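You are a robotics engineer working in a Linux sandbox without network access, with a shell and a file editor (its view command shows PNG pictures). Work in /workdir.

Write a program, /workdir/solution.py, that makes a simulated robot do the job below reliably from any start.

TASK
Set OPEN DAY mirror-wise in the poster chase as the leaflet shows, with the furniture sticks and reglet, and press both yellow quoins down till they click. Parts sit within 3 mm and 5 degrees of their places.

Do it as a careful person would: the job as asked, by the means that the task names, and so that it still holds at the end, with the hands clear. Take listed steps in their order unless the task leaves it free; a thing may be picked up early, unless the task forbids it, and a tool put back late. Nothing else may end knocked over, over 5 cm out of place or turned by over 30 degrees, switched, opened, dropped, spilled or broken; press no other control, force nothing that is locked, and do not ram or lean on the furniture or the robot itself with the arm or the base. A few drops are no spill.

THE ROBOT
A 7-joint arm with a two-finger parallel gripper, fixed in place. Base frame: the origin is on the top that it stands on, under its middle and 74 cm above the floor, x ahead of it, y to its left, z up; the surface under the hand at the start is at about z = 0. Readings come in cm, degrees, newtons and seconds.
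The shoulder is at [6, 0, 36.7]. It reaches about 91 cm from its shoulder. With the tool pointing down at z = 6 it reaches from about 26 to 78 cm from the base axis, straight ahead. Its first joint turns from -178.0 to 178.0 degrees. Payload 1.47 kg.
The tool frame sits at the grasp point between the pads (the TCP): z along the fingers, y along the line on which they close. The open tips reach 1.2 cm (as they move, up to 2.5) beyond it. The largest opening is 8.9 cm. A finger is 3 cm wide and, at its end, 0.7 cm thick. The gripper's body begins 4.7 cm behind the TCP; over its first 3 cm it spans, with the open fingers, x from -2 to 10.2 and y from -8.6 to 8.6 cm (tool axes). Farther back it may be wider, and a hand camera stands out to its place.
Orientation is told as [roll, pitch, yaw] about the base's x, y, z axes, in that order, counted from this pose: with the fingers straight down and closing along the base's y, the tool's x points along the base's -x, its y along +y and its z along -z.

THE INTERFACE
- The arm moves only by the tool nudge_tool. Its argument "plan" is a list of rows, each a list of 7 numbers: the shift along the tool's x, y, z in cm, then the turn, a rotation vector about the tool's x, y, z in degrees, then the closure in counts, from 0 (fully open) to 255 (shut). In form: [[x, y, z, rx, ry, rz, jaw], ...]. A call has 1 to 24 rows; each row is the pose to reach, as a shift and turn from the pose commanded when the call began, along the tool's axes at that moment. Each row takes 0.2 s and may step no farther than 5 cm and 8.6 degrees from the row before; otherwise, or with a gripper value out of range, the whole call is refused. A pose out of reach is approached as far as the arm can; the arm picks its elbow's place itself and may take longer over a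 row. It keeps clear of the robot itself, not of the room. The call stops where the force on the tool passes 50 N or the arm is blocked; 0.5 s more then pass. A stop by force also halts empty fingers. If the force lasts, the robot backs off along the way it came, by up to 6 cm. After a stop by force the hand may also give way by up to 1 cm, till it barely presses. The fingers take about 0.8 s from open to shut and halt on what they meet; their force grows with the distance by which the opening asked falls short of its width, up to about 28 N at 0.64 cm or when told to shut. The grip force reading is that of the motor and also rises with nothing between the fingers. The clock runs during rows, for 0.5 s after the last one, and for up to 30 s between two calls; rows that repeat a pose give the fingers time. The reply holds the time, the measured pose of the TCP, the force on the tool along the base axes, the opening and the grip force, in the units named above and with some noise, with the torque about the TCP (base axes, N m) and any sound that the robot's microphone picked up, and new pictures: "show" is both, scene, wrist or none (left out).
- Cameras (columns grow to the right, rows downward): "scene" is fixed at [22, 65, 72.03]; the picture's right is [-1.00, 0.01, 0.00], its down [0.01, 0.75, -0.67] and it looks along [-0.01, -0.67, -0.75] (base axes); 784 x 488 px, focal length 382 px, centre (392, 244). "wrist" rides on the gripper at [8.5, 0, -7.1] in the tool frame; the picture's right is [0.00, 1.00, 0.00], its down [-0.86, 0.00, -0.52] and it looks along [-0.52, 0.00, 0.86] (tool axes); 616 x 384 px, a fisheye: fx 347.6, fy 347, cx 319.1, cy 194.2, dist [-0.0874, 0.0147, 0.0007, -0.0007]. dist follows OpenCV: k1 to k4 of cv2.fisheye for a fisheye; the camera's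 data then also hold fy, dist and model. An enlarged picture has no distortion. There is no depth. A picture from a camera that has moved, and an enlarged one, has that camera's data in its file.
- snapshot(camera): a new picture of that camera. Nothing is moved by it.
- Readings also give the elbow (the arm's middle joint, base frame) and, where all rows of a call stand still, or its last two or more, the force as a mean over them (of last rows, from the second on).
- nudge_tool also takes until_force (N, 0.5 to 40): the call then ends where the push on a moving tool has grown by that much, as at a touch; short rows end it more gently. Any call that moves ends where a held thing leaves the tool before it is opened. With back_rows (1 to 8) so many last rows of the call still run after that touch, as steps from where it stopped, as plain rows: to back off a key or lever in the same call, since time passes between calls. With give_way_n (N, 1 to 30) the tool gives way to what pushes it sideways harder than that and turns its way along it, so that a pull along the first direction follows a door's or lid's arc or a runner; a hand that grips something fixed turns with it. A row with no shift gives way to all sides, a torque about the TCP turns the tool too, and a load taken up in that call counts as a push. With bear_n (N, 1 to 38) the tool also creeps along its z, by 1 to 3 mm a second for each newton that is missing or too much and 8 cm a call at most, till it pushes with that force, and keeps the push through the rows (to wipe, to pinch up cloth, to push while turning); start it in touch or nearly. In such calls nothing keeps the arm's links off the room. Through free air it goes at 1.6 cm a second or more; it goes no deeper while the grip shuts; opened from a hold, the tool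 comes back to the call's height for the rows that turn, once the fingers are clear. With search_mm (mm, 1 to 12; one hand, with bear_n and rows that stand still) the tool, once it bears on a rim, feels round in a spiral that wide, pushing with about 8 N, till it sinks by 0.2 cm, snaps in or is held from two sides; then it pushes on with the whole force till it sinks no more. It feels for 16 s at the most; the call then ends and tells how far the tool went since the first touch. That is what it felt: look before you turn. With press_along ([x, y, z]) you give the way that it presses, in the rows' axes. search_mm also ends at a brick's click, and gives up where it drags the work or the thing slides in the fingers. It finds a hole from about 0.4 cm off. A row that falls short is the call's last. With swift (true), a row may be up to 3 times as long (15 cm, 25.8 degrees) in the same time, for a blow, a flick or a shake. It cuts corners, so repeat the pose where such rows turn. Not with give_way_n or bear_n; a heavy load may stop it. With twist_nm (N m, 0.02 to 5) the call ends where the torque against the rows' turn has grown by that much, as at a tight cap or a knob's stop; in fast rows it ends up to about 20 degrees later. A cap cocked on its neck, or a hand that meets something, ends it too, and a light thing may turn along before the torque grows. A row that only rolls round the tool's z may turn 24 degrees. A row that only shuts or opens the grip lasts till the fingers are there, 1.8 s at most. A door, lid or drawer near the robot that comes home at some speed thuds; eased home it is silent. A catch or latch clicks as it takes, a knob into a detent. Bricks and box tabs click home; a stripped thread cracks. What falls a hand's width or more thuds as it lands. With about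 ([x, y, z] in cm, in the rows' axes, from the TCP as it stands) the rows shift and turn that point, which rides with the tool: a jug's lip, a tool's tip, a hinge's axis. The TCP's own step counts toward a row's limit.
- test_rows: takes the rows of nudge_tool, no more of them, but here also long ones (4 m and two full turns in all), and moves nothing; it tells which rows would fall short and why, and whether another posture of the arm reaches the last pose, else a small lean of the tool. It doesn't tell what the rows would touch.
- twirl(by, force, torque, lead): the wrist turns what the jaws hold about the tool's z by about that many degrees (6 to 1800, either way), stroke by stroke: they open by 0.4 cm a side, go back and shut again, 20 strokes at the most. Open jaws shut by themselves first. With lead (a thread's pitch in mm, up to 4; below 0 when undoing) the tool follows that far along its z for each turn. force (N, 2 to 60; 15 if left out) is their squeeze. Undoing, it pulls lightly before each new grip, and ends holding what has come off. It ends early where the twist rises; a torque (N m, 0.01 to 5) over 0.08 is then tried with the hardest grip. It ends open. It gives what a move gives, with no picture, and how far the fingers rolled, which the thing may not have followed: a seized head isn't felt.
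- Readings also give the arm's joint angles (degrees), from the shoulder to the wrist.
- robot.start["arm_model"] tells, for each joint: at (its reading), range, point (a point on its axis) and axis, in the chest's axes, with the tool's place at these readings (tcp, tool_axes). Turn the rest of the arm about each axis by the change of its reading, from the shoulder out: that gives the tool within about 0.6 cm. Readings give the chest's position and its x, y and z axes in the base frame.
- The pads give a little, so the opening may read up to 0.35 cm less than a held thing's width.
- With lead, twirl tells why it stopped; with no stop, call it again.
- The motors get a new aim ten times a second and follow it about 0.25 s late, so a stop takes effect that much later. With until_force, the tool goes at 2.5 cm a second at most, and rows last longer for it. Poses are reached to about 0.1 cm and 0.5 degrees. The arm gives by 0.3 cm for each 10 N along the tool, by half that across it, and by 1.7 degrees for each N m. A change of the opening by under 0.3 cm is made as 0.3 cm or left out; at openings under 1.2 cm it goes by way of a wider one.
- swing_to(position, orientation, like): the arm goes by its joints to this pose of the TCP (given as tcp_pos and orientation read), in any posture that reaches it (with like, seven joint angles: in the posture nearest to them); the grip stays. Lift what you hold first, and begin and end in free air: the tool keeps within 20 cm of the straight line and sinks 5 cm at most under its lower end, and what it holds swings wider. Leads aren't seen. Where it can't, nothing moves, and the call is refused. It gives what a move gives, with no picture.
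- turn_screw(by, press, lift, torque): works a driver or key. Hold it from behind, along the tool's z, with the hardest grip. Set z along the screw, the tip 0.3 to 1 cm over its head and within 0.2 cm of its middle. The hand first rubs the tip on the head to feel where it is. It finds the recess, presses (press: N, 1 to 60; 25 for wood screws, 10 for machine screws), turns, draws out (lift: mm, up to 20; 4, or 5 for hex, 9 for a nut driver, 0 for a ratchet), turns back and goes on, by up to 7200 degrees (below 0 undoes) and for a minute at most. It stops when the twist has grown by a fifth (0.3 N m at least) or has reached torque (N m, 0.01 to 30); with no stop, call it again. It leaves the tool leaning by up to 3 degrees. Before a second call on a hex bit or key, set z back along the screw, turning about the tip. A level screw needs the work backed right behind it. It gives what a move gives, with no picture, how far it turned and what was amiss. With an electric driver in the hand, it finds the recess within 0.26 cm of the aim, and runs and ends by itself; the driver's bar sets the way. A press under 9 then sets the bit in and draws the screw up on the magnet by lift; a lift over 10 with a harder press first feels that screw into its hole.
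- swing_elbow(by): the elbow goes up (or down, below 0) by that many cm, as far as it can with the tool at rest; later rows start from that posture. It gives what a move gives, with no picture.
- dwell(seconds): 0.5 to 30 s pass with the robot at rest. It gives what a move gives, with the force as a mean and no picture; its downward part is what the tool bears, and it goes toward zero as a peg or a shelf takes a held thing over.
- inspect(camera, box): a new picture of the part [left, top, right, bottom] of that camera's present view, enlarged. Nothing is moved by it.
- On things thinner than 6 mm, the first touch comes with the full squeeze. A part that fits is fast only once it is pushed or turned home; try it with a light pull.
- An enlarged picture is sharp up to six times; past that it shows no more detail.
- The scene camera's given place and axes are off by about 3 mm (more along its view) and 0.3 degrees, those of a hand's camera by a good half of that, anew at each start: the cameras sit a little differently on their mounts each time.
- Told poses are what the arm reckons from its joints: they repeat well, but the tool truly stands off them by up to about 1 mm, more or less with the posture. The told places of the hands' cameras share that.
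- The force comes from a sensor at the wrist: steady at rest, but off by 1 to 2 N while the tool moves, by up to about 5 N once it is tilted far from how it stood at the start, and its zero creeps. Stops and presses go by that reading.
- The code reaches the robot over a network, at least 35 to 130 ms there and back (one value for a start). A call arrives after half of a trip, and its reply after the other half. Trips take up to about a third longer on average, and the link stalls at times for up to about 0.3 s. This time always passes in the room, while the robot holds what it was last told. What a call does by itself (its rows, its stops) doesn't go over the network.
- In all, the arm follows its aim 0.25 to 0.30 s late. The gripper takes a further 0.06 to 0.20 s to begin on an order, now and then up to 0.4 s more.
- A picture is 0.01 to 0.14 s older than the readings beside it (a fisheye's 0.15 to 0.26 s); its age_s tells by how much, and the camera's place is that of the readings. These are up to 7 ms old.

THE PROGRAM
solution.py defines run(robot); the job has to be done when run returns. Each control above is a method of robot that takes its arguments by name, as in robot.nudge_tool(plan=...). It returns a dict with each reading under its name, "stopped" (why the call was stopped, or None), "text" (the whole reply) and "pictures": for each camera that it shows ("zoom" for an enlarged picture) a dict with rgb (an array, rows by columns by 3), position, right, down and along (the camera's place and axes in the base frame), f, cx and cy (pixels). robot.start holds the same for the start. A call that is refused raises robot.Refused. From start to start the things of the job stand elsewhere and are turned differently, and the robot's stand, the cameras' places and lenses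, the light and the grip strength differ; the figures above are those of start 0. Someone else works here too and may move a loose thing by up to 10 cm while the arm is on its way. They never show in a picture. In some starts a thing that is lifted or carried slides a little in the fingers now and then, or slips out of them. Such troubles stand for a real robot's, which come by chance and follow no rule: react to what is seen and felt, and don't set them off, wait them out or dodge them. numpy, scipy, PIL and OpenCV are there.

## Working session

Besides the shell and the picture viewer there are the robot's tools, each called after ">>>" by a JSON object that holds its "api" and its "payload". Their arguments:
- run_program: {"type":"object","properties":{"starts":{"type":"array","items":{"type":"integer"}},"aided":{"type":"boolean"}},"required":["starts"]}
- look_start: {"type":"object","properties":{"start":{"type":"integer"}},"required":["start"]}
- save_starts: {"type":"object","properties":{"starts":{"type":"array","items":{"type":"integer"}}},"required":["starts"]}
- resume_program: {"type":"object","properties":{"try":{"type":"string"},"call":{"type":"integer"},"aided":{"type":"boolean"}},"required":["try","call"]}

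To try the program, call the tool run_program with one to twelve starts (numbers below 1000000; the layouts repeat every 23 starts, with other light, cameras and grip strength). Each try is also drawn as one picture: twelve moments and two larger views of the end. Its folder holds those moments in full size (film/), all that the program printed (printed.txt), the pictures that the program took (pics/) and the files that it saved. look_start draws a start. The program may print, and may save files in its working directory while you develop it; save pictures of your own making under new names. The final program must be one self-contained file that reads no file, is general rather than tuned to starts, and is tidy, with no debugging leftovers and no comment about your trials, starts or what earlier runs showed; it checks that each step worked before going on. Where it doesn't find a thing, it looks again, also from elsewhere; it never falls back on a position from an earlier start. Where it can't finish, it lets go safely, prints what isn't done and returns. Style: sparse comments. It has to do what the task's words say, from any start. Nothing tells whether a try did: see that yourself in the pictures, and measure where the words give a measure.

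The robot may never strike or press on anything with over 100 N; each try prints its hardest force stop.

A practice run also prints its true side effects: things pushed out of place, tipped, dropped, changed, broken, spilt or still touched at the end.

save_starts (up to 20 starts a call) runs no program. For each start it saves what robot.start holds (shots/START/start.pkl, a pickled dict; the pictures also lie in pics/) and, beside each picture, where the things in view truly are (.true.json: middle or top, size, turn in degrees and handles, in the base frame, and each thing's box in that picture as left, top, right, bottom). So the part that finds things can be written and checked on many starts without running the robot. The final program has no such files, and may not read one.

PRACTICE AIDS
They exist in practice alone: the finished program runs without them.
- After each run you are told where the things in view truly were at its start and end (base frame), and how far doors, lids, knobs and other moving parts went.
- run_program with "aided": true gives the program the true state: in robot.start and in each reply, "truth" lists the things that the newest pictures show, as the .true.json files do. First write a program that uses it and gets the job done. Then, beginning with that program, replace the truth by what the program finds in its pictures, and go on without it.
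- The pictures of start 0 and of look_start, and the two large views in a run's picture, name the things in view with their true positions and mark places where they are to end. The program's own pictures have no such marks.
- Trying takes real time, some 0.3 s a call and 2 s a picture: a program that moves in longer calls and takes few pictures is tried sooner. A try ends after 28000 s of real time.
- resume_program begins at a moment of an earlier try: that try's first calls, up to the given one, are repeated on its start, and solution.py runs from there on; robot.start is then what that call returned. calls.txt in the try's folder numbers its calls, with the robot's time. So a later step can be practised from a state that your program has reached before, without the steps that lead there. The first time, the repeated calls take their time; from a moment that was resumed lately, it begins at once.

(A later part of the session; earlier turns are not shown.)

```bash
cd /workdir && cat src/3_arm.py src/4_bench.py
```

```text
HAND_BODY = [Box.between(*span) for span in (
    ((-3.8, -5, -18), (3.8, 5, -7.7)), ((-5.3, -3, -12.3), (-3, 3, -7.8)),
    ((6.8, -3, -10.3), (10.3, 3, -6.4)), ((3, -3, -17), (9, 3, -8.5)))]
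HAND_LENGTH, WRIST_OFFSET, STRETCH = 24.7, 7.6, 64.3


class Linkage:
    """The arm's geometry, for judging reach and the room that its links need."""

    def __init__(self, start, hand):
        model = start['arm_model']
        self.at, self.limits, self.hand = np.array(model['at']), np.array(model['range']), hand
        self.points, self.axes = np.array(model['point']) + start['chest position'], unit(np.array(model['axis']))
        self.shoulder = self.points[1]

    def forward(self, joints):
        pose, points, axes = np.eye(4), [], []
        for point, axis, angle in zip(self.points, self.axes, np.radians(joints - self.at)):
            points.append(pose[:3, :3] @ point + pose[:3, 3])
            axes.append(pose[:3, :3] @ axis)
            link = np.eye(4)
            link[:3, :3] = cv2.Rodrigues(axis * angle)[0]
            link[:3, 3] = point - link[:3, :3] @ point
            pose = pose @ link
        return pose @ self.hand, np.array(points), np.array(axes)

    def azimuth(self, point):
        return bearing(point[:2] - self.shoulder[:2])

    def stretch(self, hand):
        heel = apply(hand, [0, 0, -HAND_LENGTH]) - self.shoulder
        return np.hypot(heel @ hand[:3, 2], norm(heel @ hand[:3, :2]) - WRIST_OFFSET)

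    def inverse(self, hand, joints=None):
        """Joint angles with the elbow up, or None."""
        if self.stretch(hand) > STRETCH:
            return None
        if joints is None:
            side = self.azimuth(apply(hand, [0, 0, -HAND_LENGTH]))
            joints = np.array([side, 20, 0, 130, 0, 45, wrap(side - heading_of(hand))])
        scale = np.array([1, 1, 1, 0.4, 0.4, 0.4])
        for count in range(30):
            pose, points, axes = self.forward(joints)
            spin = np.degrees(cv2.Rodrigues(hand[:3, :3] @ pose[:3, :3].T)[0].ravel())
            miss = np.r_[hand[:3, 3] - pose[:3, 3], spin] * scale
            if norm(miss) < 0.1 and count > 1:
                inside = (joints > self.limits[:, 0] + 3) & (joints < self.limits[:, 1] - 3)
                return joints if inside.all() and abs(joints[6]) < 160 else None
            jacobian = (np.c_[np.radians(np.cross(axes, pose[:3, 3] - points)), axes] * scale).T
            relax = -joints * (0, 0, 0.3, 0, 0.03, 0, 0) * (count < 12)
            step = relax + jacobian.T @ np.linalg.solve(jacobian @ jacobian.T + 1e-4 * np.eye(6), miss - jacobian @ relax)
            joints = np.clip(joints + step / max(1, abs(step).max() / 25), *self.limits.T)
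        return None

    def spheres(self, joints):
        hand, points, _ = self.forward(joints)
        centres = np.r_[apply(hand, [(0, 0, -20), (0, 0, -HAND_LENGTH)]), np.linspace(points[5], points[3], 7)]
        return centres, np.r_[5.5, 6.0, np.full(7, 7.5)]


def heading_of(hand):
    return wrap(bearing(hand[:, 1]) + 90)


def strain(joints):
    """How awkward a posture is: a swung or folded elbow, a twisted or bent-back wrist."""
    return (((joints[[2, 4, 6]] / (45, 90, 120)) ** 2).sum()
            + max(0, joints[3] - 168) / 8 + max(0, -30 - joints[5]) / 20)


def clearance(points, hand, opening, held=None, spheres=None):
    """The room left between the hand, with what it holds and the arm, and the points or the table."""
    spread = 6 + 0.3 * opening
    fingers = finger_boxes(opening)
    boxes = fingers + HAND_BODY + [Box.between((-2.1, -spread, -9.5), (2.1, spread, -4.7))]
    margins = np.array([0.1 if i < len(fingers) else 0.6 for i in range(len(boxes))])
    middles = np.array([box.pose[:3, 3] for box in boxes])
    halves = np.array([box.half for box in boxes]) + margins[:, None]
    local = apply(inv(hand), points)
    local = local[(abs(local - (0, 0, -6)) < (16, 12, 15)).all(1)]
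    gaps = [(abs(local[:, None] - middles) - halves).max(-1).min(initial=3.0),
            (apply(hand, middles)[:, 2] - halves @ abs(hand[2, :3])).min()]
    if held is not None:
        gaps += [held.distance(local).min(initial=3.0), apply(hand, held.corners())[:, 2].min()]
    if spheres is not None:
        centres, radii = spheres
        near = points[points[:, 2] > (centres[:, 2] - radii).min() - 3]
        gaps += [(norm(near[:, None] - centres, axis=-1) - radii).min(initial=3.0), (centres[:, 2] - radii).min()]
    return min(gaps)


def steps_between(start, goal, step, angle=8.0):
    change = untwist(inv(start) @ goal)
    count = max(1, int(np.ceil(max(norm(change[:3]) / step, norm(change[3:]) / angle))))
    return [start @ twist(change * k / count) for k in range(1, count + 1)]


def raised(pose, height):
    return shift(z=height) @ pose


class Slipped(Trouble):
    pass


class Arm:
    """Moves the hand through poses in the base frame and takes pictures with its camera."""

    def __init__(self, robot):
        self.robot, self.camera = robot, Camera()
        self.read(robot.start)
        self.aim, self.jaw = self.pose, jaw_counts(self.opening)
        self.links = Linkage(robot.start, self.pose)
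        self.lens = View(robot.start['pictures']['wrist'], self.camera, self.pose, self.opening)

    def read(self, reply):
        self.reply, self.opening = reply, reply['gripper_width']
        roll, pitch, yaw = reply['orientation']
        self.pose = shift(*reply['tcp_pos']) @ turn('z', yaw) @ turn('y', pitch) @ turn('x', roll) @ turn('y', 180)

    def rows(self, poses):
        return [[*map(float, untwist(inv(self.aim) @ pose)), self.jaw] for pose in poses]

    def can_follow(self, poses):
        picks = np.unique(np.linspace(len(poses) - 1, 0, min(24, len(poses))).round().astype(int))
        try:
            return not self.robot.test_rows(plan=self.rows([poses[i] for i in picks])).get('would fall short')
        except self.robot.Refused:
            return False

    def send(self, poses, **options):
        """Runs one call. Rows count from the commanded pose, so that is tracked apart from the measured one."""
        before = self.aim
        self.read(self.robot.nudge_tool(plan=self.rows(poses), **options))
        self.aim = poses[-1]
        if self.reply['stopped']:
            way = [pose for a, b in zip([before] + poses, poses) for pose in steps_between(a, b, 0.02, 0.2)]
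            self.aim = min([before] + way, key=lambda pose: norm((pose - self.pose) * (5, 5, 5, 1)))
        miss = untwist(inv(self.aim) @ self.pose)
        astray = norm(miss[:3]) > 0.45 or norm(miss[3:]) > 1.6
        self.aim = self.pose if astray else self.aim @ twist(miss * (0.1 if options else 0.3))
        return self.reply['stopped'] or ('the hand fell short' if astray and not options else None)

    def move(self, *goals, step=4.0):
        poses = [pose for a, b in zip((self.aim,) + goals, goals) for pose in steps_between(a, b, step)]
        poses += poses[-1:]
        for chunk in np.array_split(poses, int(np.ceil(len(poses) / 21))):
            reason = self.send(list(chunk))
            if reason:
                raise Trouble(reason)

    def feel(self, goal, force=5.0, step=0.3):
        """Moves slowly toward goal till something pushes back; returns the way that was left."""
        poses = steps_between(self.aim, goal, step, 1.0)
        for chunk in np.array_split(poses, int(np.ceil(len(poses) / 24))):
            reason = self.send(list(chunk), until_force=force)
            if reason and 'force' not in reason:
                raise Trouble(reason)
            if reason:
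                return norm(goal[:3, 3] - self.aim[:3, 3]) + 1e-3
        return 0.0

    def grip(self, opening):
        if self.jaw != jaw_counts(opening):
            self.jaw = jaw_counts(opening)
            self.send([self.aim])

    def swing(self, goal):
        roll, pitch, yaw = Rotation.from_matrix((goal @ turn('y', 180))[:3, :3]).as_euler('xyz', degrees=True)
        self.read(self.robot.swing_to(position=goal[:3, 3].tolist(), orientation=[float(roll), float(pitch), float(yaw)],
                                      like=self.links.inverse(goal).tolist()))
        self.aim = self.pose if self.reply['stopped'] else goal

    def raise_elbow(self):
        joints = self.links.inverse(self.aim)
        if joints is not None:
            sag = self.links.forward(joints)[1][3, 2] - self.reply['elbow'][2]
            if sag > 7:
                try:
                    self.read(self.robot.swing_elbow(by=float(sag)))
                except self.robot.Refused:
                    pass

    def snapshot(self):
        return View(self.robot.snapshot(camera='wrist')['pictures']['wrist'], self.camera, self.pose, self.opening)

    def zoom(self, points):
        """An enlarged picture that just holds the points, as far as they are in view."""
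        pixels = self.lens.project(apply(self.lens.hand @ inv(self.pose), points))
        size = np.array([self.lens.width, self.lens.height])
        low, high = np.clip(pixels.min(0), 0, size - 90), np.clip(pixels.max(0), 90, size)
        half = np.maximum((high - low) / 2 + 4, 45)
        box = np.r_[np.maximum((low + high) / 2 - half, 0), np.minimum((low + high) / 2 + half, size)]
        reply = self.robot.inspect(camera='wrist', box=[int(edge) for edge in box])
        return View(reply['pictures']['zoom'], self.camera, self.pose, self.opening)


SURE = 0.66


def guesses(shapes, tumbled=False):
    return [(shape, rest) for shape in shapes for rest in (shape.tumbled_rests() if tumbled else shape.usual_rests())]


def ring(middle, radius):
    return np.array([apply(shift(*middle[:2]) @ turn('z', a), [radius, 0, 1]) for a in range(0, 360, 30)])


class Bench:
    """What is known to stand on the table."""

    def __init__(self, table, fixtures, chase):
        self.table, self.fixtures, self.chase = table, fixtures, chase
        self.loose, self.placed, self.unknown, self.last_seen = [], [], [], {}

    def parts(self, but=None):
        return [part for part in self.loose + self.placed if part is not but]

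    def boxes(self, but=None):
        return self.fixtures + chase_walls(self.chase) + [part.box() for part in self.parts(but)]

    def screens(self, near, but=None):
        small = [box for box in self.boxes(but)[len(self.fixtures):] if box.distance(at_height(near, 1)) < 13]
        return [box.grown(0.5) for box in self.fixtures] + small

    def obstacles(self, but=None):
        boxes = self.boxes(but) + [Box(shift(*spot[:2], 1.2), np.array([2, 2, 1.2])) for spot in self.unknown]
        return np.concatenate([box.skin(0.55 if box.half[2] < 1.2 and box.half.max() < 11 else 1.5) for box in boxes])

    def in_chase(self, point, margin=0.0):
        return (abs(apply(inv(self.chase), at_height(point, 0))[:2]) < np.array(INNER) + margin).all()

    def ground(self, point):
        return self.chase[2, 3] + FLOOR if self.in_chase(point) else 0.0

    def forget(self, part):
        self.last_seen[part.shape] = part.pose[:3, 3]
        if part in self.loose:
            self.loose.remove(part)

    def identify(self, view, spot, radius, shapes, but=None):
        screens, results = self.screens(spot, but), []
        for tumbled in (False, True):
            results += recognise(view, spot, radius, guesses(shapes, tumbled), screens, self.ground(spot))[:1]
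            if results and results[0][0] > 0.78 and results[0][1].kind != 'quoin':
                break
        score, shape, pose = max(results, key=lambda t: t[0], default=(0, None, None))
        return Part(shape, pose) if score > SURE else None

    def observe(self, view, middle, radius, hidden=()):
        """Brings the loose parts round a place up to date from a picture."""
        for part in list(self.loose):
            screens = self.screens(part.pose[:3, 3], part) + list(hidden)
            top = at_height(part.box().skin(1.5), part.box().corners()[:, 2].max())
            if view.sees(top, screens).mean() > 0.75 and judge(view, part.shape, part.pose, screens)[0] < 0.5:
                self.forget(part)
        grid = Grid.around(middle, radius, 0.0, 0.15)
        self.unknown = [spot for spot in self.unknown
                        if norm(spot[:2] - middle[:2]) > radius or not view.sees(spot[None], hidden)[0]]
        warm = (evidence(view, grid, [])['any'] > 0) & (self.table.margin(grid.points) > 0.3)
        for _ in range(3):
            for box in [box.grown(1.2) for box in self.fixtures] + self.boxes() + list(hidden):
                warm[warm] = ~box.grown(0.4).hides(view.eye, grid.points[warm])
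            count, unknown = len(self.loose), []
            for spot in patches(grid, warm):
                spot += (view.eye - spot) / view.eye[2]
                part = None if hidden else self.identify(view, spot, 3.5, SHAPES.values())
                if part and all(other.box().distance(part.pose[:3, 3]) > 0.2 for other in self.parts()):
                    self.loose.append(part)
                else:
                    unknown.append(spot)
            if len(self.loose) == count:
                break
        self.unknown += unknown

    def free_spots(self, part):
        """Open places within easy reach to set a part down on, the best first."""
        spots = Grid((0, -70), (75, 70), 1.0, 2.0).points.reshape(-1, 3)
        distance = norm(spots[:, :2] - (6, 0), axis=1)
        boxes = self.boxes(part) + [Box(self.chase, np.array([*OUTER, RIM]))]
        room = np.min([box.distance(at_height(spots, np.clip(box.pose[2, 3], 1, 8))) for box in boxes]
                      + [box.distance(spots) - 3 for box in self.fixtures]
                      + [norm(spots - spot, axis=1) - 3 for spot in self.unknown] + [self.table.margin(spots) - 1], 0)
        cost = (abs(distance - 43) / 8 - np.minimum(room, part.shape.radius + 4)
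                + norm(spots - part.pose[:3, 3], axis=1) / 25)
        chosen = []
        for i in np.argsort(cost):
            if room[i] > 2.5 and 24 < distance[i] < 66 and all(norm(spots[i] - spot) > 3.9 for spot in chosen):
                chosen.append(spots[i])
        return chosen[:16]


@dataclass(eq=False)
class Slot:
    """A place in the forme. Its part is lowered short of it by gap and then pushed home along the slot's y."""
    title: str
    name: str
    x: float
    y: float
    yaw: float = 0.0
    gap: float = 1.05
    depth: float = 1.3

    @property
    def shape(self):
        return SHAPES[self.name]

    @property
    def narrow(self):
        return self.shape.kind == 'stick' and self.gap < 1

    def pose(self, chase):
        return chase @ shift(self.x, self.y, FLOOR + self.shape.size[2] / 2) @ turn('z', self.yaw)


FORME = [
    Slot('head stick', 'short stick', -1.5, 7.05, gap=1.85, depth=1.2),
    Slot('letter N', 'N', -6.45, 3.7), Slot('letter E', 'E', -3.2, 3.7),
    Slot('letter P', 'P', -0.15, 3.7), Slot('letter O', 'O', 3.3, 3.7),
    Slot('reglet', 'reglet', -1.5, 0.75, gap=1.85, depth=1.2),
    Slot('letter Y', 'Y', -6.0, -2.2), Slot('letter A', 'A', -1.4, -2.2), Slot('letter D', 'D', 3.05, -2.2),
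    Slot('foot stick', 'short stick', -1.5, -5.55, gap=0.36, depth=0.5),
    Slot('side stick', 'long stick', 6.05, 0.0, 90, gap=0.31, depth=0.5),
    Slot('long quoin', 'long quoin', -1.5, -7.12, gap=0.0, depth=0.6),
    Slot('short quoin', 'short quoin', 7.56, 0.0, 90, gap=0.0, depth=0.6),
]


@dataclass
class Transfer:
    """Take the part with the hand at pick, which is grasp in the part's frame; bring it to target or the chase."""
    pick: np.ndarray
    grasp: np.ndarray
    opening: float
    width: float
    target: np.ndarray = None
    cost: float = 0.0


def resting_frame(pose):
    """The part's frame with its axes swapped so that z is the one nearest to upward."""
    swaps = [np.eye(4), turn('x', 180)] + [turn(axis, angle) for axis in 'xy' for angle in (90, -90)]
    return min((pose @ swap for swap in swaps), key=tilt)


def hover_over(hand):
    return raised(hand, 3.5) @ shift(1.5, 0, -5.5)


class Planner:
    """Chooses how to take one part and where to put it."""

    def __init__(self, arm, bench, part, slot):
        self.links, self.bench, self.part, self.shape, self.slot = arm.links, bench, part, part.shape, slot
        self.points = bench.obstacles(part)

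    def effort(self, hand, opening, held=None):
        joints = self.links.inverse(hand)
        if joints is None or clearance(self.points, hand, opening, held, self.links.spheres(joints)) < 0:
            return np.inf
        return strain(joints)

    def approach(self, pose, hand, width, cost=0.0):
        """The transfer that starts with this grasp of the part lying at pose, if the hand can get there."""
        if self.links.stretch(hand) > STRETCH:
            return None
        own = Box(pose, self.shape.size / 2).skin(0.5)
        near = self.points[norm(self.points - hand[:3, 3], axis=1) < 24]
        if clearance(near, hand, width) < 0:
            return None
        for extra, penalty in ((1.8, 0), (2.8, 0.1), (1.1, 0.3), (0.7, 0.8)):
            opening = min(width + extra, WIDE)
            if clearance(np.r_[near, own], hand, opening) > 0:
                cost += penalty + self.effort(hand, opening)
                if cost < np.inf and all(self.effort(way, opening) < np.inf for way in (raised(hand, 4), hover_over(hand))):
                    return Transfer(hand, inv(pose) @ hand, opening, width, cost=cost)
                break
        return None

    def final(self, pose):
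        """The transfer from pose straight into the chase, if there is one."""
        length, width, height = self.shape.size
        offset = max(0.0, 1.85 - length / 2)
        options = []
        for heading in (0, 180) if tilt(pose) < 3 else ():
            grasp = shift(offset, 0, height / 2 - self.slot.depth + tip_reach(width)) @ pointing(heading)
            cost = self.effort(raised(self.slot.pose(self.bench.chase), 3.5) @ grasp, width)
            options += [self.approach(pose @ alike, pose @ alike @ grasp, width, cost)
                        for alike in self.shape.alike if tilt(alike) < 1]
        return min(filter(None, options), key=lambda transfer: transfer.cost, default=None)

    def grasps(self, pose, leans, skews=((0, 0),)):
        """The feasible grasps of the part at pose, the plainest first. A skew is a roll and a yaw."""
        options = []
        for heading in (0, 90, 180, 270):
            frame = resting_frame(pose) @ turn('z', heading)
            length, width, height = abs(frame[:3, :3].T @ pose[:3, :3]) @ self.shape.size
            away = abs(wrap(bearing(frame[:, 0]) - self.links.azimuth(frame[:, 3])))
            offsets = (0, -2.5, 2.5, -5, 5) if length > 10 else (0, -1, 1) if length > 2.5 else (0,)
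            for lean, (roll, yaw), offset in itertools.product(leans, skews, offsets if width < 7 else ()):
                attitude = pointing(yaw, 0, roll) @ turn('y', lean)
                droop = abs(attitude[2, :2]) @ (FINGER_HALF_WIDTH + 0.1, width / 2 + 1.7)
                tips = max(0.22 + droop, height - 1.5)
                if tips - 1.3 * abs(attitude[2, 0]) + width / 2 * abs(attitude[2, 1]) < height + 0.15 * (width < 2):
                    hand = frame @ shift(offset, 0, tips - height / 2) @ attitude @ shift(z=-tip_reach(width))
                    cost = abs(lean) / 35 + abs(roll) / 8 + abs(yaw) / 8 + abs(offset) / length * 3 + (away / 110) ** 2
                    options.append((cost, hand, width))
        for cost, hand, width in sorted(options, key=lambda option: option[0]):
            transfer = self.approach(pose, hand, width, cost)
            if transfer:
                yield transfer

    def rightings(self, pose):
        """Grasps with which a quarter turn of the hand brings the part nearer to upright, each with the result."""
        for transfer in self.grasps(pose, (55, 60, 50, -35, -30)):
            for angle in (90, -90):
                hand = transfer.pick @ turn('y', angle)
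                result = hand @ inv(transfer.pick) @ pose
                if hand[2, 2] < -0.4 and tilt(result) < tilt(pose) - 45:
                    yield transfer, result

    def prospect(self, pose):
        """The cost of the next step, were the part lying at pose."""
        transfer = self.final(pose) if tilt(pose) < 45 else next(self.rightings(pose), [None])[0]
        return transfer.cost if transfer else np.inf

    def destination(self, grasp, width, attitude, any_use=False):
        """A pose on the table, as level as attitude allows, that this grasp can reach and the job can go on from."""
        attitude = inv(resting_frame(attitude)) @ attitude
        best = np.inf, None
        for count, spot in enumerate(self.bench.free_spots(self.part)):
            for yaw in range(0, 360, 30):
                pose = self.shape.resting(turn('z', yaw + self.links.azimuth(spot)) @ attitude, *spot[:2])
                box = Box(pose, self.shape.size / 2)
                if box.distance(self.points).min() < 1.5 or self.bench.table.margin(box.corners()).min() < 2.5:
                    continue
                transfer = self.approach(pose, pose @ grasp, width, 0.3 * count)
                if transfer and transfer.cost < best[0]:
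                    cost = transfer.cost + (0 if any_use else self.prospect(pose))
                    best = min(best, (cost, pose), key=lambda option: option[0])
            if best[0] < 2.5 + 0.7 * count:
                break
        return best[1]

    def interim(self):
        """A transfer to a place on the table where the part stands upright or is easier to take."""
        pose = self.part.pose
        skews = [(0, 0)] + [(sign * roll, 0) for roll in (10, 18, 26) for sign in (-1, 1)] + [(0, 15), (0, -15)]
        moves = ((transfer, pose) for transfer in self.grasps(pose, (0, 15, -15, 30, -30, 40, 50, 57), skews))
        for transfer, attitude in itertools.chain(itertools.islice(self.rightings(pose) if tilt(pose) > 45 else (), 3),
                                                  itertools.islice(moves, 10)):
            transfer.target = self.destination(transfer.grasp, transfer.width, attitude)
            if transfer.target is not None:
                return transfer
        raise Trouble(f'there is no way to take the {self.slot.title}')
```

```bash
cd /workdir && cat src/5_job.py; cat dev.py
```

```text
CARRY = 3.9


class Compositor:
    def __init__(self, robot):
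        self.arm = Arm(robot)
        self.bench = self.held = self.grasp = None
        self.done = []

    def held_box(self):
        return Box(inv(self.grasp), self.held.shape.size / 2) if self.held else None

    def passable(self, way, points):
        """Whether the arm reaches all these poses and keeps about as clear in between as at their ends."""
        links, joints, rooms = self.arm.links, self.arm.links.inverse(way[-1]), []
        for pose in way[::-1]:
            joints = None if joints is None else links.inverse(pose, joints)
            if joints is None:
                return norm(pose - self.arm.aim) < 2
            rooms.append(clearance(points, pose, self.arm.opening, self.held_box(), links.spheres(joints)))
        return min(rooms) > min(rooms[0], rooms[-1], 1.0) - 0.3

    def route(self, goal):
        """Poses that lead to goal as the joints would go, with a step up or aside at either end if need be."""
        arm, links, points = self.arm, self.arm.links, self.bench.obstacles()

        def exits(pose):
            outward = turn('z', links.azimuth(pose[:, 3]))
            high = max(38 - pose[2, 3], 12)
            for out, up in ((0, 0), (0, 4), (0, 10), (-10, 3), (10, 3), (-18, 8), (0, high), (-12, high), (12, high)):
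                door = shift(*apply(outward, [out, 0, up])) @ pose
                joints = links.inverse(door)
                if joints is not None and (not up or clearance(points, door, arm.opening, self.held_box(), links.spheres(joints)) > 1):
                    yield np.hypot(out, up), [pose] + steps_between(pose, door, 4.0) * bool(up), joints

        pairs = sorted(itertools.product(exits(arm.aim), exits(goal)), key=lambda pair: pair[0][0] + pair[1][0])
        for (_, out, first), (_, back, last) in pairs:
            count = int(max(abs(last - first).max() / 7, norm((out[-1] - back[-1])[:3, 3]) / 3.5)) + 2
            poses = [links.forward(joints)[0] for joints in np.linspace(first, last, count)]
            heights = np.linspace(out[-1][2, 3], back[-1][2, 3], count)
            way = out + [raised(pose, z - pose[2, 3]) for pose, z in zip(poses, heights)][1:-1] + back[::-1]
            if self.passable(way, points) and arm.can_follow(way[1:]):
                return way[1:]
        return None

    def travel(self, goal):
        way = self.route(goal)
        if way is None:
            raise Trouble('no clear way for the arm')
        self.arm.move(*way, step=4.8)
        self.arm.raise_elbow()

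    def vantages(self, target, distance, turns=range(-135, 136, 45)):
        """Hand poses from which the camera sees target, the handiest first."""
        arm, links = self.arm, self.arm.links
        points, options = self.bench.obstacles(), []
        eye = apply(inv(arm.lens.hand), arm.lens.eye)
        sight = apply(turn('y', -22), [0, 0, distance])
        for away, lean in itertools.product(turns, (10, -15, 30, 45)):
            hand = shift(*target[:2], 1) @ pointing(links.azimuth(target) + away, lean) @ shift(*-(eye + sight))
            joints = links.inverse(hand)
            if joints is not None and clearance(points, hand, WIDE, self.held_box(), links.spheres(joints)) > 1.5:
                hidden = np.any([box.hides(apply(hand, eye), ring(target, 6)) for box in self.bench.fixtures], 0)
                change = norm(untwist(inv(arm.aim) @ hand)[3:])
                options.append((6 * hidden.mean() + strain(joints) + change / 150 + abs(lean - 15) / 60, hand))
        return [hand for _, hand in sorted(options, key=lambda option: option[0])]

    def look_at(self, target, radius, distance=32.0, **options):
        for hand in self.vantages(target, distance, **options)[:4]:
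            try:
                self.travel(hand)
            except Trouble:
                continue
            self.arm.grip(WIDE)
            return self.arm.zoom(ring(target, radius))
        raise Trouble('a place on the table cannot be seen')

    def panorama(self, height):
        """Wide pictures of the whole table, taken from above everything on it."""
        arm = self.arm

        def station(azimuth, radius, lean):
            return shift(*arm.links.shoulder[:2]) @ turn('z', azimuth) @ shift(radius, 0, height) @ pointing(0, lean)

        azimuth = arm.links.azimuth(arm.aim[:, 3])
        if self.bench:
            self.travel(station(azimuth, 38, 8))
        else:
            arm.move(raised(arm.aim, height + 2 - arm.aim[2, 3]))
            arm.swing(station(azimuth, 38, 8))
        arm.grip(WIDE)
        side, views = -1 if azimuth < 0 else 1, []
        for goal, radius, lean in [(a, 36, 8) for a in (70, 35, 0, -35, -70)] + [(a, 44, 45) for a in (-54, -18, 18, 54)]:
            arc = np.linspace(azimuth, side * goal, 2 + int(abs(side * goal - azimuth) / 20))[1:]
            arm.move(*[station(a, radius, lean) for a in arc])
            views.append(arm.snapshot())
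            azimuth = side * goal
        return views

    def survey(self, height=40.0):
        views = self.panorama(height)
        brightness = balance_colours(self.arm.camera, views)
        leaflet = find_leaflet(views)
        fixtures = ROBOT_STAND + ([] if leaflet is None else leaflet_boxes(leaflet))
        table = TableMap(views, brightness, fixtures)
        fits = [fit(views, chase_outline, pose, reaches=(1.2, 0.6, 0.3), screens=fixtures + chase_walls(pose))
                for pose in chase_guesses(views, Grid((0, -75), (90, 75), RIM, 0.3), fixtures)]
        if not fits:
            raise Trouble('the chase is not in sight')
        chase = max(fits, key=lambda result: result[1])[0]
        known = fixtures + [Box(chase, np.array([*OUTER, RIM]))]
        spots = patches(table.grid, table.warm & ~table.near(known[1:], 0.5))
        known += [Box(shift(*point), np.zeros(3)) for point in table.grid.points[table.warm][::12]]
        earlier, self.bench = self.bench, Bench(table, fixtures + table.strangers(known), chase)
        if earlier and earlier.placed:
            self.bench.chase, self.bench.placed = earlier.chase, earlier.placed
        else:
            self.measure_chase()
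        self.explore(spots)

    def measure_chase(self):
        arm, bench = self.arm, self.bench
        middle = bench.chase[:3, 3]
        views = [self.look_at(middle, 14.5, distance, turns=turns) for distance, turns in
                 ((46, (0, 30, -30)), (33, (90, 70, 50)), (33, (-90, -70, -50)), (27, (0, 20, -20)))]
        bench.chase, share = calibrate(arm.camera, views, bench.chase)
        if share < 0.35:
            raise Trouble('the chase is not where it seemed to be')
        touch = shift(*bench.chase[:2, 3], FLOOR + tip_reach(0)) @ pointing(heading_of(arm.aim))
        arm.grip(0)
        self.travel(raised(touch, 4))
        arm.feel(raised(touch, 0.8))
        if not arm.feel(raised(touch, -0.6), 3.0, 0.08) or abs(arm.aim[2, 3] - touch[2, 3]) > 0.5:
            arm.move(raised(touch, 5))
            raise Trouble("the chase's floor was not felt where it should be")
        level = arm.pose[2, 3] - touch[2, 3]
        arm.move(raised(touch, 5))
        bench.chase, _ = calibrate(arm.camera, views, raised(bench.chase, level - bench.chase[2, 3]))

    def explore(self, spots):
        """Looks closely at each spot that no known part explains."""
        bench, eye = self.bench, self.arm.aim[:3, 3]
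        while True:
            spots = [spot for spot in spots if all(part.box().distance(spot) > 0.3 for part in bench.parts())
                     and all(box.distance(spot) > 1 for box in bench.fixtures)]
            if not spots:
                return
            spots.sort(key=lambda spot: norm(spot - eye))
            eye = spots.pop(0)
            try:
                bench.observe(self.look_at(eye, 15, 36), eye, 16)
            except Trouble as trouble:
                print(f'{trouble}; going on')

    def find(self, shape):
        """The loose parts of this shape, looked for ever more widely if none is known."""
        def where_it_was():
            if shape in self.bench.last_seen:
                place = self.bench.last_seen[shape]
                self.bench.observe(self.look_at(place, 18, 42), place, 20)

        searches = iter((where_it_was, lambda: self.explore(self.bench.unknown), self.survey,
                         lambda: self.explore(self.bench.unknown)))
        while not (parts := [part for part in self.bench.loose if part.shape is shape]):
            search = next(searches, None)
            if search is None:
                raise Trouble(f'no loose {shape.name} is to be seen')
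            search()
        return parts

    def sight(self, part):
        """Measures a loose part from where the hand is, and notes what lies round it."""
        bench, place = self.bench, part.pose[:3, 3]
        view = self.arm.zoom(ring(place, part.shape.radius + 2.5))
        kin = [shape for shape in SHAPES.values() if (shape.kind, shape.colour) == (part.shape.kind, part.shape.colour)]
        seen = bench.identify(view, place, 1.5, kin, part)
        if not seen or seen.shape is not part.shape:
            bench.forget(part)
            bench.loose += [seen] if seen else []
            raise Trouble(f'the {part.shape.name} is not where it was')
        part.pose = min((seen.pose @ alike for alike in part.shape.alike), key=lambda pose: norm(pose - part.pose))

    def pick(self, part, plan):
        """Takes the part as plan(), which is asked again after a close look, says."""
        arm, transfer = self.arm, plan()
        for _ in range(3):
            self.travel(hover_over(transfer.pick))
            arm.grip(max(transfer.opening, 5.5))
            self.sight(part)
            earlier, transfer = transfer, plan()
            if norm(untwist(inv(earlier.pick) @ transfer.pick) / (2, 2, 2, 10, 10, 10)) < 1:
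                break
        else:
            self.travel(hover_over(transfer.pick))
        arm.jaw = jaw_counts(transfer.opening)
        arm.move(raised(transfer.pick, 3.5))
        if arm.feel(transfer.pick, 6.0, 0.4) > 0.25:
            arm.move(raised(transfer.pick, 3.5), hover_over(transfer.pick))
            raise Trouble(f'the fingers met something at the {part.shape.name}')
        arm.grip(0)
        if not -0.55 < arm.opening - transfer.width < 0.8:
            arm.grip(transfer.opening)
            arm.move(raised(transfer.pick, 3.5), hover_over(transfer.pick))
            raise Trouble(f'the fingers missed the {part.shape.name}')
        self.bench.forget(part)
        self.held, self.grasp = part, inv(part.pose) @ transfer.pick
        arm.move(raised(transfer.pick, max(1.5, CARRY - part.box().corners()[:, 2].min())), step=1.5)
        return transfer

    def release(self, opening):
        part = self.held
        part.pose, self.held = self.arm.aim @ inv(self.grasp), None
        self.bench.loose.append(part)
        self.arm.grip(opening)

    def put_down(self, target, width):
        arm, bench, hand = self.arm, self.bench, target @ self.grasp
        self.travel(raised(hand, CARRY))
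        arm.feel(raised(hand, 0.6), 6.0, 0.4)
        if arm.feel(raised(hand, 0.03), 4.0, 0.15) > 0.7:
            arm.move(raised(hand, CARRY))
            bench.unknown.append(target[:3, 3])
            raise Trouble('the place on the table is taken')
        self.release(width + 1.1)
        arm.move(raised(hand, 4), step=1.5)

    def check_chase(self, view, hidden=()):
        """Brings the chase's pose up to date; False if it is not there."""
        bench = self.bench
        screens = bench.screens(bench.chase[:3, 3]) + list(hidden)
        pose, share = fit([view], chase_outline, bench.chase, (0.1, 0.1, 0.001, 0.001, 0.001, 0.3), screens=screens)
        if share > 0.3:
            for part in bench.placed:
                part.pose = pose @ inv(bench.chase) @ part.pose
            bench.chase = pose
        return share > 0.3

    def check_grasp(self):
        """Measures how the held part sits between the fingers."""
        arm, shape = self.arm, self.held.shape
        pose = arm.pose @ inv(self.grasp)
        view = arm.zoom(Box(pose, shape.size / 2 + 0.8).skin(1.0))
        starts = [arm.pose @ shift(x, 0, z) @ inv(self.grasp) for x, z in ((0, 0), (0.6, 0), (-0.6, 0), (0, 0.5))]
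        fits = [fit_part([view], shape, start, spread=(0.5, 0.03, 0.15, 0.3, 4, 0.5), axes=arm.pose) for start in starts]
        pose, share = max(fits, key=lambda result: result[1])
        if share < 0.3:
            raise Trouble(f'the {shape.name} does not sit in the fingers as it should')
        self.grasp = inv(pose) @ arm.pose

    def insert(self, slot):
        """Lowers the held part into the chase a little short of its place, against its left neighbour."""
        arm, bench, shape = self.arm, self.bench, slot.shape
        snug = slot.narrow and shape.size[0] > 15
        aside = 0.0 if shape.kind == 'quoin' else 0.4
        height = 1.38 if slot.narrow else 0.25 if shape.kind == 'quoin' else 0.1

        def hand(x, y, z, pitch=-3.0 * snug):
            return slot.pose(bench.chase) @ shift(x, y, z) @ turn('y', pitch) @ self.grasp

        self.travel(hand(aside, -slot.gap, CARRY - FLOOR))
        held = Box(arm.pose @ inv(self.grasp), shape.size / 2 + 0.3)
        if not self.check_chase(arm.zoom(ring(bench.chase[:3, 3], 15)), [held]):
            raise Trouble('the chase is not where it was')
        self.check_grasp()
        arm.move(hand(aside, -slot.gap, 3.0))
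        left = arm.feel(hand(aside, -slot.gap, height), 5.0, 0.25)
        if left > (1.0 if shape.kind == 'quoin' else 0.15 if slot.narrow else 0.5):
            arm.move(hand(aside, -slot.gap, CARRY - FLOOR))
            raise Trouble(f'the {slot.title} met something on its way down')
        if shape.kind != 'quoin':
            height += left + 0.08 * (left > 0)
            x = -0.08 + arm.feel(hand(-0.08, -slot.gap, height), 3.5, 0.08)
            if snug:
                arm.feel(hand(x + 0.07, -slot.gap, height, 0.0), 4.0, 0.1)
            if slot.narrow:
                arm.feel(hand(x + 0.07, -0.08, height, 0.0), 3.5, 0.1)
        self.release(shape.size[1] + 0.45)
        arm.move(raised(arm.aim, 4), step=1.5)

    def inspect(self, part, slot):
        """Measures a part in the chase from above; returns its offset from its place, in the slot's axes."""
        bench, arm = self.bench, self.arm
        view = arm.zoom(ring(part.pose[:3, 3], part.shape.radius + 1.0))
        results = recognise(view, part.pose[:3, 3], 1.0, [(part.shape, np.eye(4))],
                            bench.screens(part.pose[:3, 3], part), bench.chase[2, 3] + FLOOR)
        if not results or results[0][0] < 0.5:
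            bench.forget(part)
            raise Trouble(f'the {slot.title} is not where it was put')
        part.pose = results[0][2]
        return self.offset(part, slot)

    def offset(self, part, slot):
        offsets = [untwist(inv(slot.pose(self.bench.chase)) @ part.pose @ alike) for alike in part.shape.alike]
        return min(offsets, key=lambda six: norm(six[3:]))

    def handiest(self, pose):
        """Of the two hand poses that put the fingers in the same place, the easier one."""
        def cost(hand):
            joints = self.arm.links.inverse(hand)
            if joints is None:
                return np.inf
            return strain(joints) + abs(joints[6] - self.arm.reply['joint angles'][6]) / 60

        return min((pose, pose @ turn('z', 180)), key=cost)

    def push(self, part, slot, sideways):
        """Pushes a part home with the fingers, along the slot's y or sideways to the left."""
        arm, shape = self.arm, part.shape
        x, y, _, _, _, yaw = self.offset(part, slot)
        length, width, height = shape.size
        slant = abs(np.sin(np.radians(yaw)))
        if sideways:
            beside = 0.0 if shape.kind == 'letter' else -0.45 if slot.narrow else -0.9
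            opening, heading, tips = 0.0, 90, 1.55 if shape.kind == 'letter' else 0.95
            end = np.array([length / 2 + FINGER - 0.1, beside])
            start = end + (max(x, 0) + 0.45 + 1.5 * slant, 0)
        elif slot.narrow:
            # One finger goes between the stick and the wall, the other outside the chase.
            opening, heading, tips = 4.2, 0, 1.0
            wall = width / 2 + (1.4 if slot.yaw else 1.5)
            end = np.array([0, -width / 2 - opening / 2 - FINGER + 0.12])
            start = np.array([0, (y - width / 2 - wall) / 2 - opening / 2 - FINGER / 2])
        elif shape.kind == 'letter':
            opening, heading, tips = 0.0, 0, 1.7
            end = np.array([max(0.0, 1.75 - length / 2), -width / 2 - FINGER + 0.1])
            start = end + (0, y - 0.4 - 1.5 * slant)
        else:
            opening, heading, tips = 6.0, 90, 0.22
            end = np.array([0, -width / 2 - FINGER_HALF_WIDTH + 0.12])
            start = end + (0, y - 0.5 - 4 * slant)
        frame = slot.pose(self.bench.chase) @ shift(z=tips - height / 2 + tip_reach(opening))
        begin = self.handiest(frame @ shift(*start) @ pointing(heading))
        finish = frame @ shift(*end - start) @ inv(frame) @ begin
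        arm.jaw = jaw_counts(opening)
        self.travel(raised(begin, 3.6 - tips))
        blocked = arm.feel(begin, 5.0, 0.3) > 0.3
        if not blocked:
            arm.feel(finish, 6.0, 0.15)
            arm.move(shift(*0.2 * unit((begin - finish)[:3, 3])) @ arm.aim)
            part.pose = slot.pose(self.bench.chase) @ (shift(0, y) if sideways else shift(x, 0))
        arm.move(raised(arm.aim, 4))
        if blocked:
            raise Trouble(f'the fingers cannot get behind the {slot.title}')

    def stand_back(self, part):
        place = part.pose[:3, 3]
        self.arm.jaw = jaw_counts(WIDE)
        self.travel(shift(*place[:2], 9 + part.shape.radius) @ pointing(heading_of(self.arm.aim)) @ shift(part.shape.radius - 7))

    def push_home(self, part, slot):
        for _ in range(4):
            self.stand_back(part)
            x, y, _, _, _, yaw = self.inspect(part, slot)
            if y < -0.1 or abs(yaw) > 2:
                self.push(part, slot, False)
            elif x > 0.14 and not slot.yaw:
                self.push(part, slot, True)
            else:
                return
        if max(abs(x), abs(y)) > 0.25 or abs(yaw) > 4:
            raise Trouble(f'the {slot.title} does not go home')

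    def press(self, part, slot):
        """Presses a quoin down, harder each time, till it clicks."""
        arm = self.arm
        seat = self.handiest(slot.pose(self.bench.chase) @ shift(z=part.shape.top + tip_reach(0)) @ pointing(0))
        arm.grip(0)
        self.travel(raised(seat, 2.6))
        arm.feel(seat, 4.0, 0.25)
        for force in (14, 26, 40):
            arm.feel(raised(seat, -1.6), force, 0.1)
            if 'click' in arm.reply['text']:
                break
        clicked = 'click' in arm.reply['text']
        arm.move(raised(seat, 4))
        if not clicked:
            raise Trouble(f'the {slot.title} has not clicked')

    def near_home(self, part, slot):
        x, y, _, roll, pitch, yaw = self.offset(part, slot)
        return -0.4 < x < 1.0 and -slot.gap - 0.6 < y < 0.4 and abs(yaw) < 12 and max(abs(roll), abs(pitch)) < 10

    def advance(self, slot):
        """Does the next thing that the slot needs; True once its part is home."""
        parts = self.find(slot.shape)
        part = next((part for part in parts if self.near_home(part, slot)), None)
        if part:
            (self.press if part.shape.kind == 'quoin' else self.push_home)(part, slot)
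            part.pose = slot.pose(self.bench.chase)
            self.bench.loose.remove(part)
            self.bench.placed.append(part)
            return True

        def plan():
            planner = Planner(self.arm, self.bench, part, slot)
            return planner.final(part.pose) or planner.interim()

        part = min(parts, key=lambda part: abs(norm(part.pose[:2, 3]) - 50))
        transfer = self.pick(part, plan)
        if transfer.target is None:
            self.grasp = transfer.grasp
            self.insert(slot)
        else:
            self.put_down(transfer.target, transfer.width)
        return False

    def free_hand(self, slot):
        """Sets down whatever is still in the fingers."""
        arm, part = self.arm, self.held
        if part is None:
            return
        part.pose = arm.pose @ inv(self.grasp)
        if arm.opening < 0.25:
            self.held = None
            self.bench.forget(part)
            arm.move(raised(arm.aim, 3))
            return
        target = Planner(arm, self.bench, part, slot).destination(self.grasp, arm.opening + 0.2, part.pose, True)
        if target is None:
            raise Trouble('there is no free place on the table')
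        self.put_down(target, arm.opening + 0.2)

    def work(self):
        self.survey()
        for slot in FORME:
            for _ in range(12):
                try:
                    self.free_hand(slot)
                    if self.advance(slot):
                        self.done.append(slot)
                        break
                except Trouble as trouble:
                    print(f'{slot.title}: {trouble}; trying again')
            else:
                return


def run(robot):
    Compositor(robot).work()


# ---------------- dev hooks
import pickle, time, traceback, functools
np.set_printoptions(suppress=True, precision=2, linewidth=200)
_LOG = open('log.txt', 'w'); _T0 = time.time(); _S = {'clock': 0, 'n': 0, 'depth': 0, 'views': [], 'troubles': 0}
_MAXT = 8
def log(*a): print('%6.0f/%4.0f #%d' % (_S['clock'], time.time() - _T0, _S['n']), '  ' * _S['depth'], *a, file=_LOG, flush=True)
def _d(x):
    if isinstance(x, np.ndarray) and x.shape == (4, 4):
        if x[2, 2] < -0.2:
            hd = heading_of(x); r = inv(pointing(hd))[:3, :3] @ x[:3, :3]
            return f'H({x[0,3]:.2f},{x[1,3]:.2f},{x[2,3]:.2f} h{hd:.1f} l{np.degrees(np.arctan2(r[0,2],r[0,0])):.1f} r{np.degrees(np.arcsin(x[2,1])):.1f})'
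        return f'P({x[0,3]:.2f},{x[1,3]:.2f},{x[2,3]:.2f} y{bearing(x[:,0]):.1f} t{tilt(x):.1f})'
    if isinstance(x, Part): return x.shape.name + _d(x.pose)
    if isinstance(x, Shape): return x.name
    if isinstance(x, Slot): return x.title
    if isinstance(x, Transfer): return f'T[{_d(x.pick)} o{x.opening:.1f} -> {_d(x.target)} c{x.cost:.1f}]'
    if isinstance(x, View): return 'view%s' % getattr(x, 'no', '')
    if isinstance(x, (float, np.floating)): return '%.2f' % x
    if isinstance(x, (list, tuple)): return '[' + ' '.join(map(_d, x[:3])) + (' ..%d' % len(x) if len(x) > 3 else '') + ']'
    if isinstance(x, Box) or callable(x): return '.'
    return str(x)[:90]
def _wrap(cls, name, pre=True, args=slice(None)):
    f = getattr(cls, name) if cls else globals()[name]
    @functools.wraps(f)
    def g(*a, **k):
        head = name + ' ' + ' '.join(map(_d, (a[1:] if cls else a)[args]))
        if pre: log(head)
        _S['depth'] += 1
        try: r = f(*a, **k)
        except Trouble as e:
            if not hasattr(e, 'seen'):
                e.seen = 1; log('!! TROUBLE', e)
            if name == 'advance':
                _S['troubles'] += 1; _dump(a[0], 'bench%d.pkl' % _S['troubles'])
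                if _S['troubles'] > _MAXT: raise SystemError('too many troubles')
            raise
        finally: _S['depth'] -= 1
        if r is not None or not pre: log(name if pre else head, '=>', _d(r))
        return r
    if cls: setattr(cls, name, g)
    else: globals()[name] = g
def _dump(c, fn):
    b = c.bench
    if b: pickle.dump(dict(chase=b.chase, fixtures=[(x.pose, x.half) for x in b.fixtures], loose=[(p.shape.name, p.pose) for p in b.loose], placed=[(p.shape.name, p.pose) for p in b.placed], unknown=b.unknown, inland=b.table.inland, aim=c.arm.aim, joints=c.arm.reply['joint angles'], opening=c.arm.opening), open(fn, 'wb'))
for _n in [n for n in vars(Compositor) if not n.startswith('_') and n not in ('held_box', 'route', 'vantages', 'offset', 'handiest', 'near_home', 'work', 'travel', 'find')]: _wrap(Compositor, _n)
_wrap(Bench, 'observe'); _wrap(None, 'recognise', False, slice(0, 2)); _wrap(None, 'calibrate', False, slice(0, 0))
_fit = fit
def fit(views, edges_from, pose, *a, **k):
    r = _fit(views, edges_from, pose, *a, **k)
    if edges_from is chase_outline or 'axes' in k: log('fit', untwist(inv(pose) @ r[0]), '%.2f' % r[1])
    return r
_vi = View.__init__
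def _vinit(s, picture, camera, hand, opening):
    _vi(s, picture, camera, hand, opening); s.no = len(_S['views'])
    d = dict(picture); d['rgb'] = cv2.imencode('.jpg', d['rgb'], [1, 97, cv2.IMWRITE_JPEG_SAMPLING_FACTOR, cv2.IMWRITE_JPEG_SAMPLING_FACTOR_444])[1]
    _S['views'].append(dict(d, hand=hand, opening=opening, mount=camera.mount, gains=camera.gains))
View.__init__ = _vinit
class _Spy:
    def __init__(s, r): s.r = r; s.start = r.start; s.Refused = r.Refused
    def __getattr__(s, n):
        def f(**k):
            _S['n'] += 1
            try: r = getattr(s.r, n)(**k)
            except s.Refused as e: log('REFUSED', n, e); raise
            _S['clock'] = r.get('clock', _S['clock'])
            if n == 'test_rows':
                if r.get('would fall short'): log('test_rows', r['text'][:300].replace('\n', ' '))
            elif 'tcp_pos' in r:
                a, b, c = r['orientation']
                extra = {q: v for q, v in r.items() if q not in s.start and not q.startswith('joints allow')}
                log('.', n[:5], len(k.get('plan', ())), k.get('until_force', ''), _d(shift(*r['tcp_pos']) @ turn('z', c) @ turn('y', b) @ turn('x', a) @ turn('y', 180)), 'w', r['gripper_width'], 'F', r['wrist_force'], [int(j) for j in r['joint angles']], (r['stopped'] or '')[:150], extra or '')
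            return r
        return f
_run = run; _ci = Compositor.__init__
def _cinit(s, robot): _ci(s, robot); _S['c'] = s
Compositor.__init__ = _cinit
def run(robot):
    try: _run(_Spy(robot))
    except BaseException: print(traceback.format_exc()[-700:])
    pickle.dump(_S['views'], open('views.pkl', 'wb')); _dump(_S['c'], 'bench.pkl')
    print('done %d/13, clock %.0f, real %.0f, calls %d' % (len(_S['c'].done), _S['clock'], time.time() - _T0, _S['n']))
```

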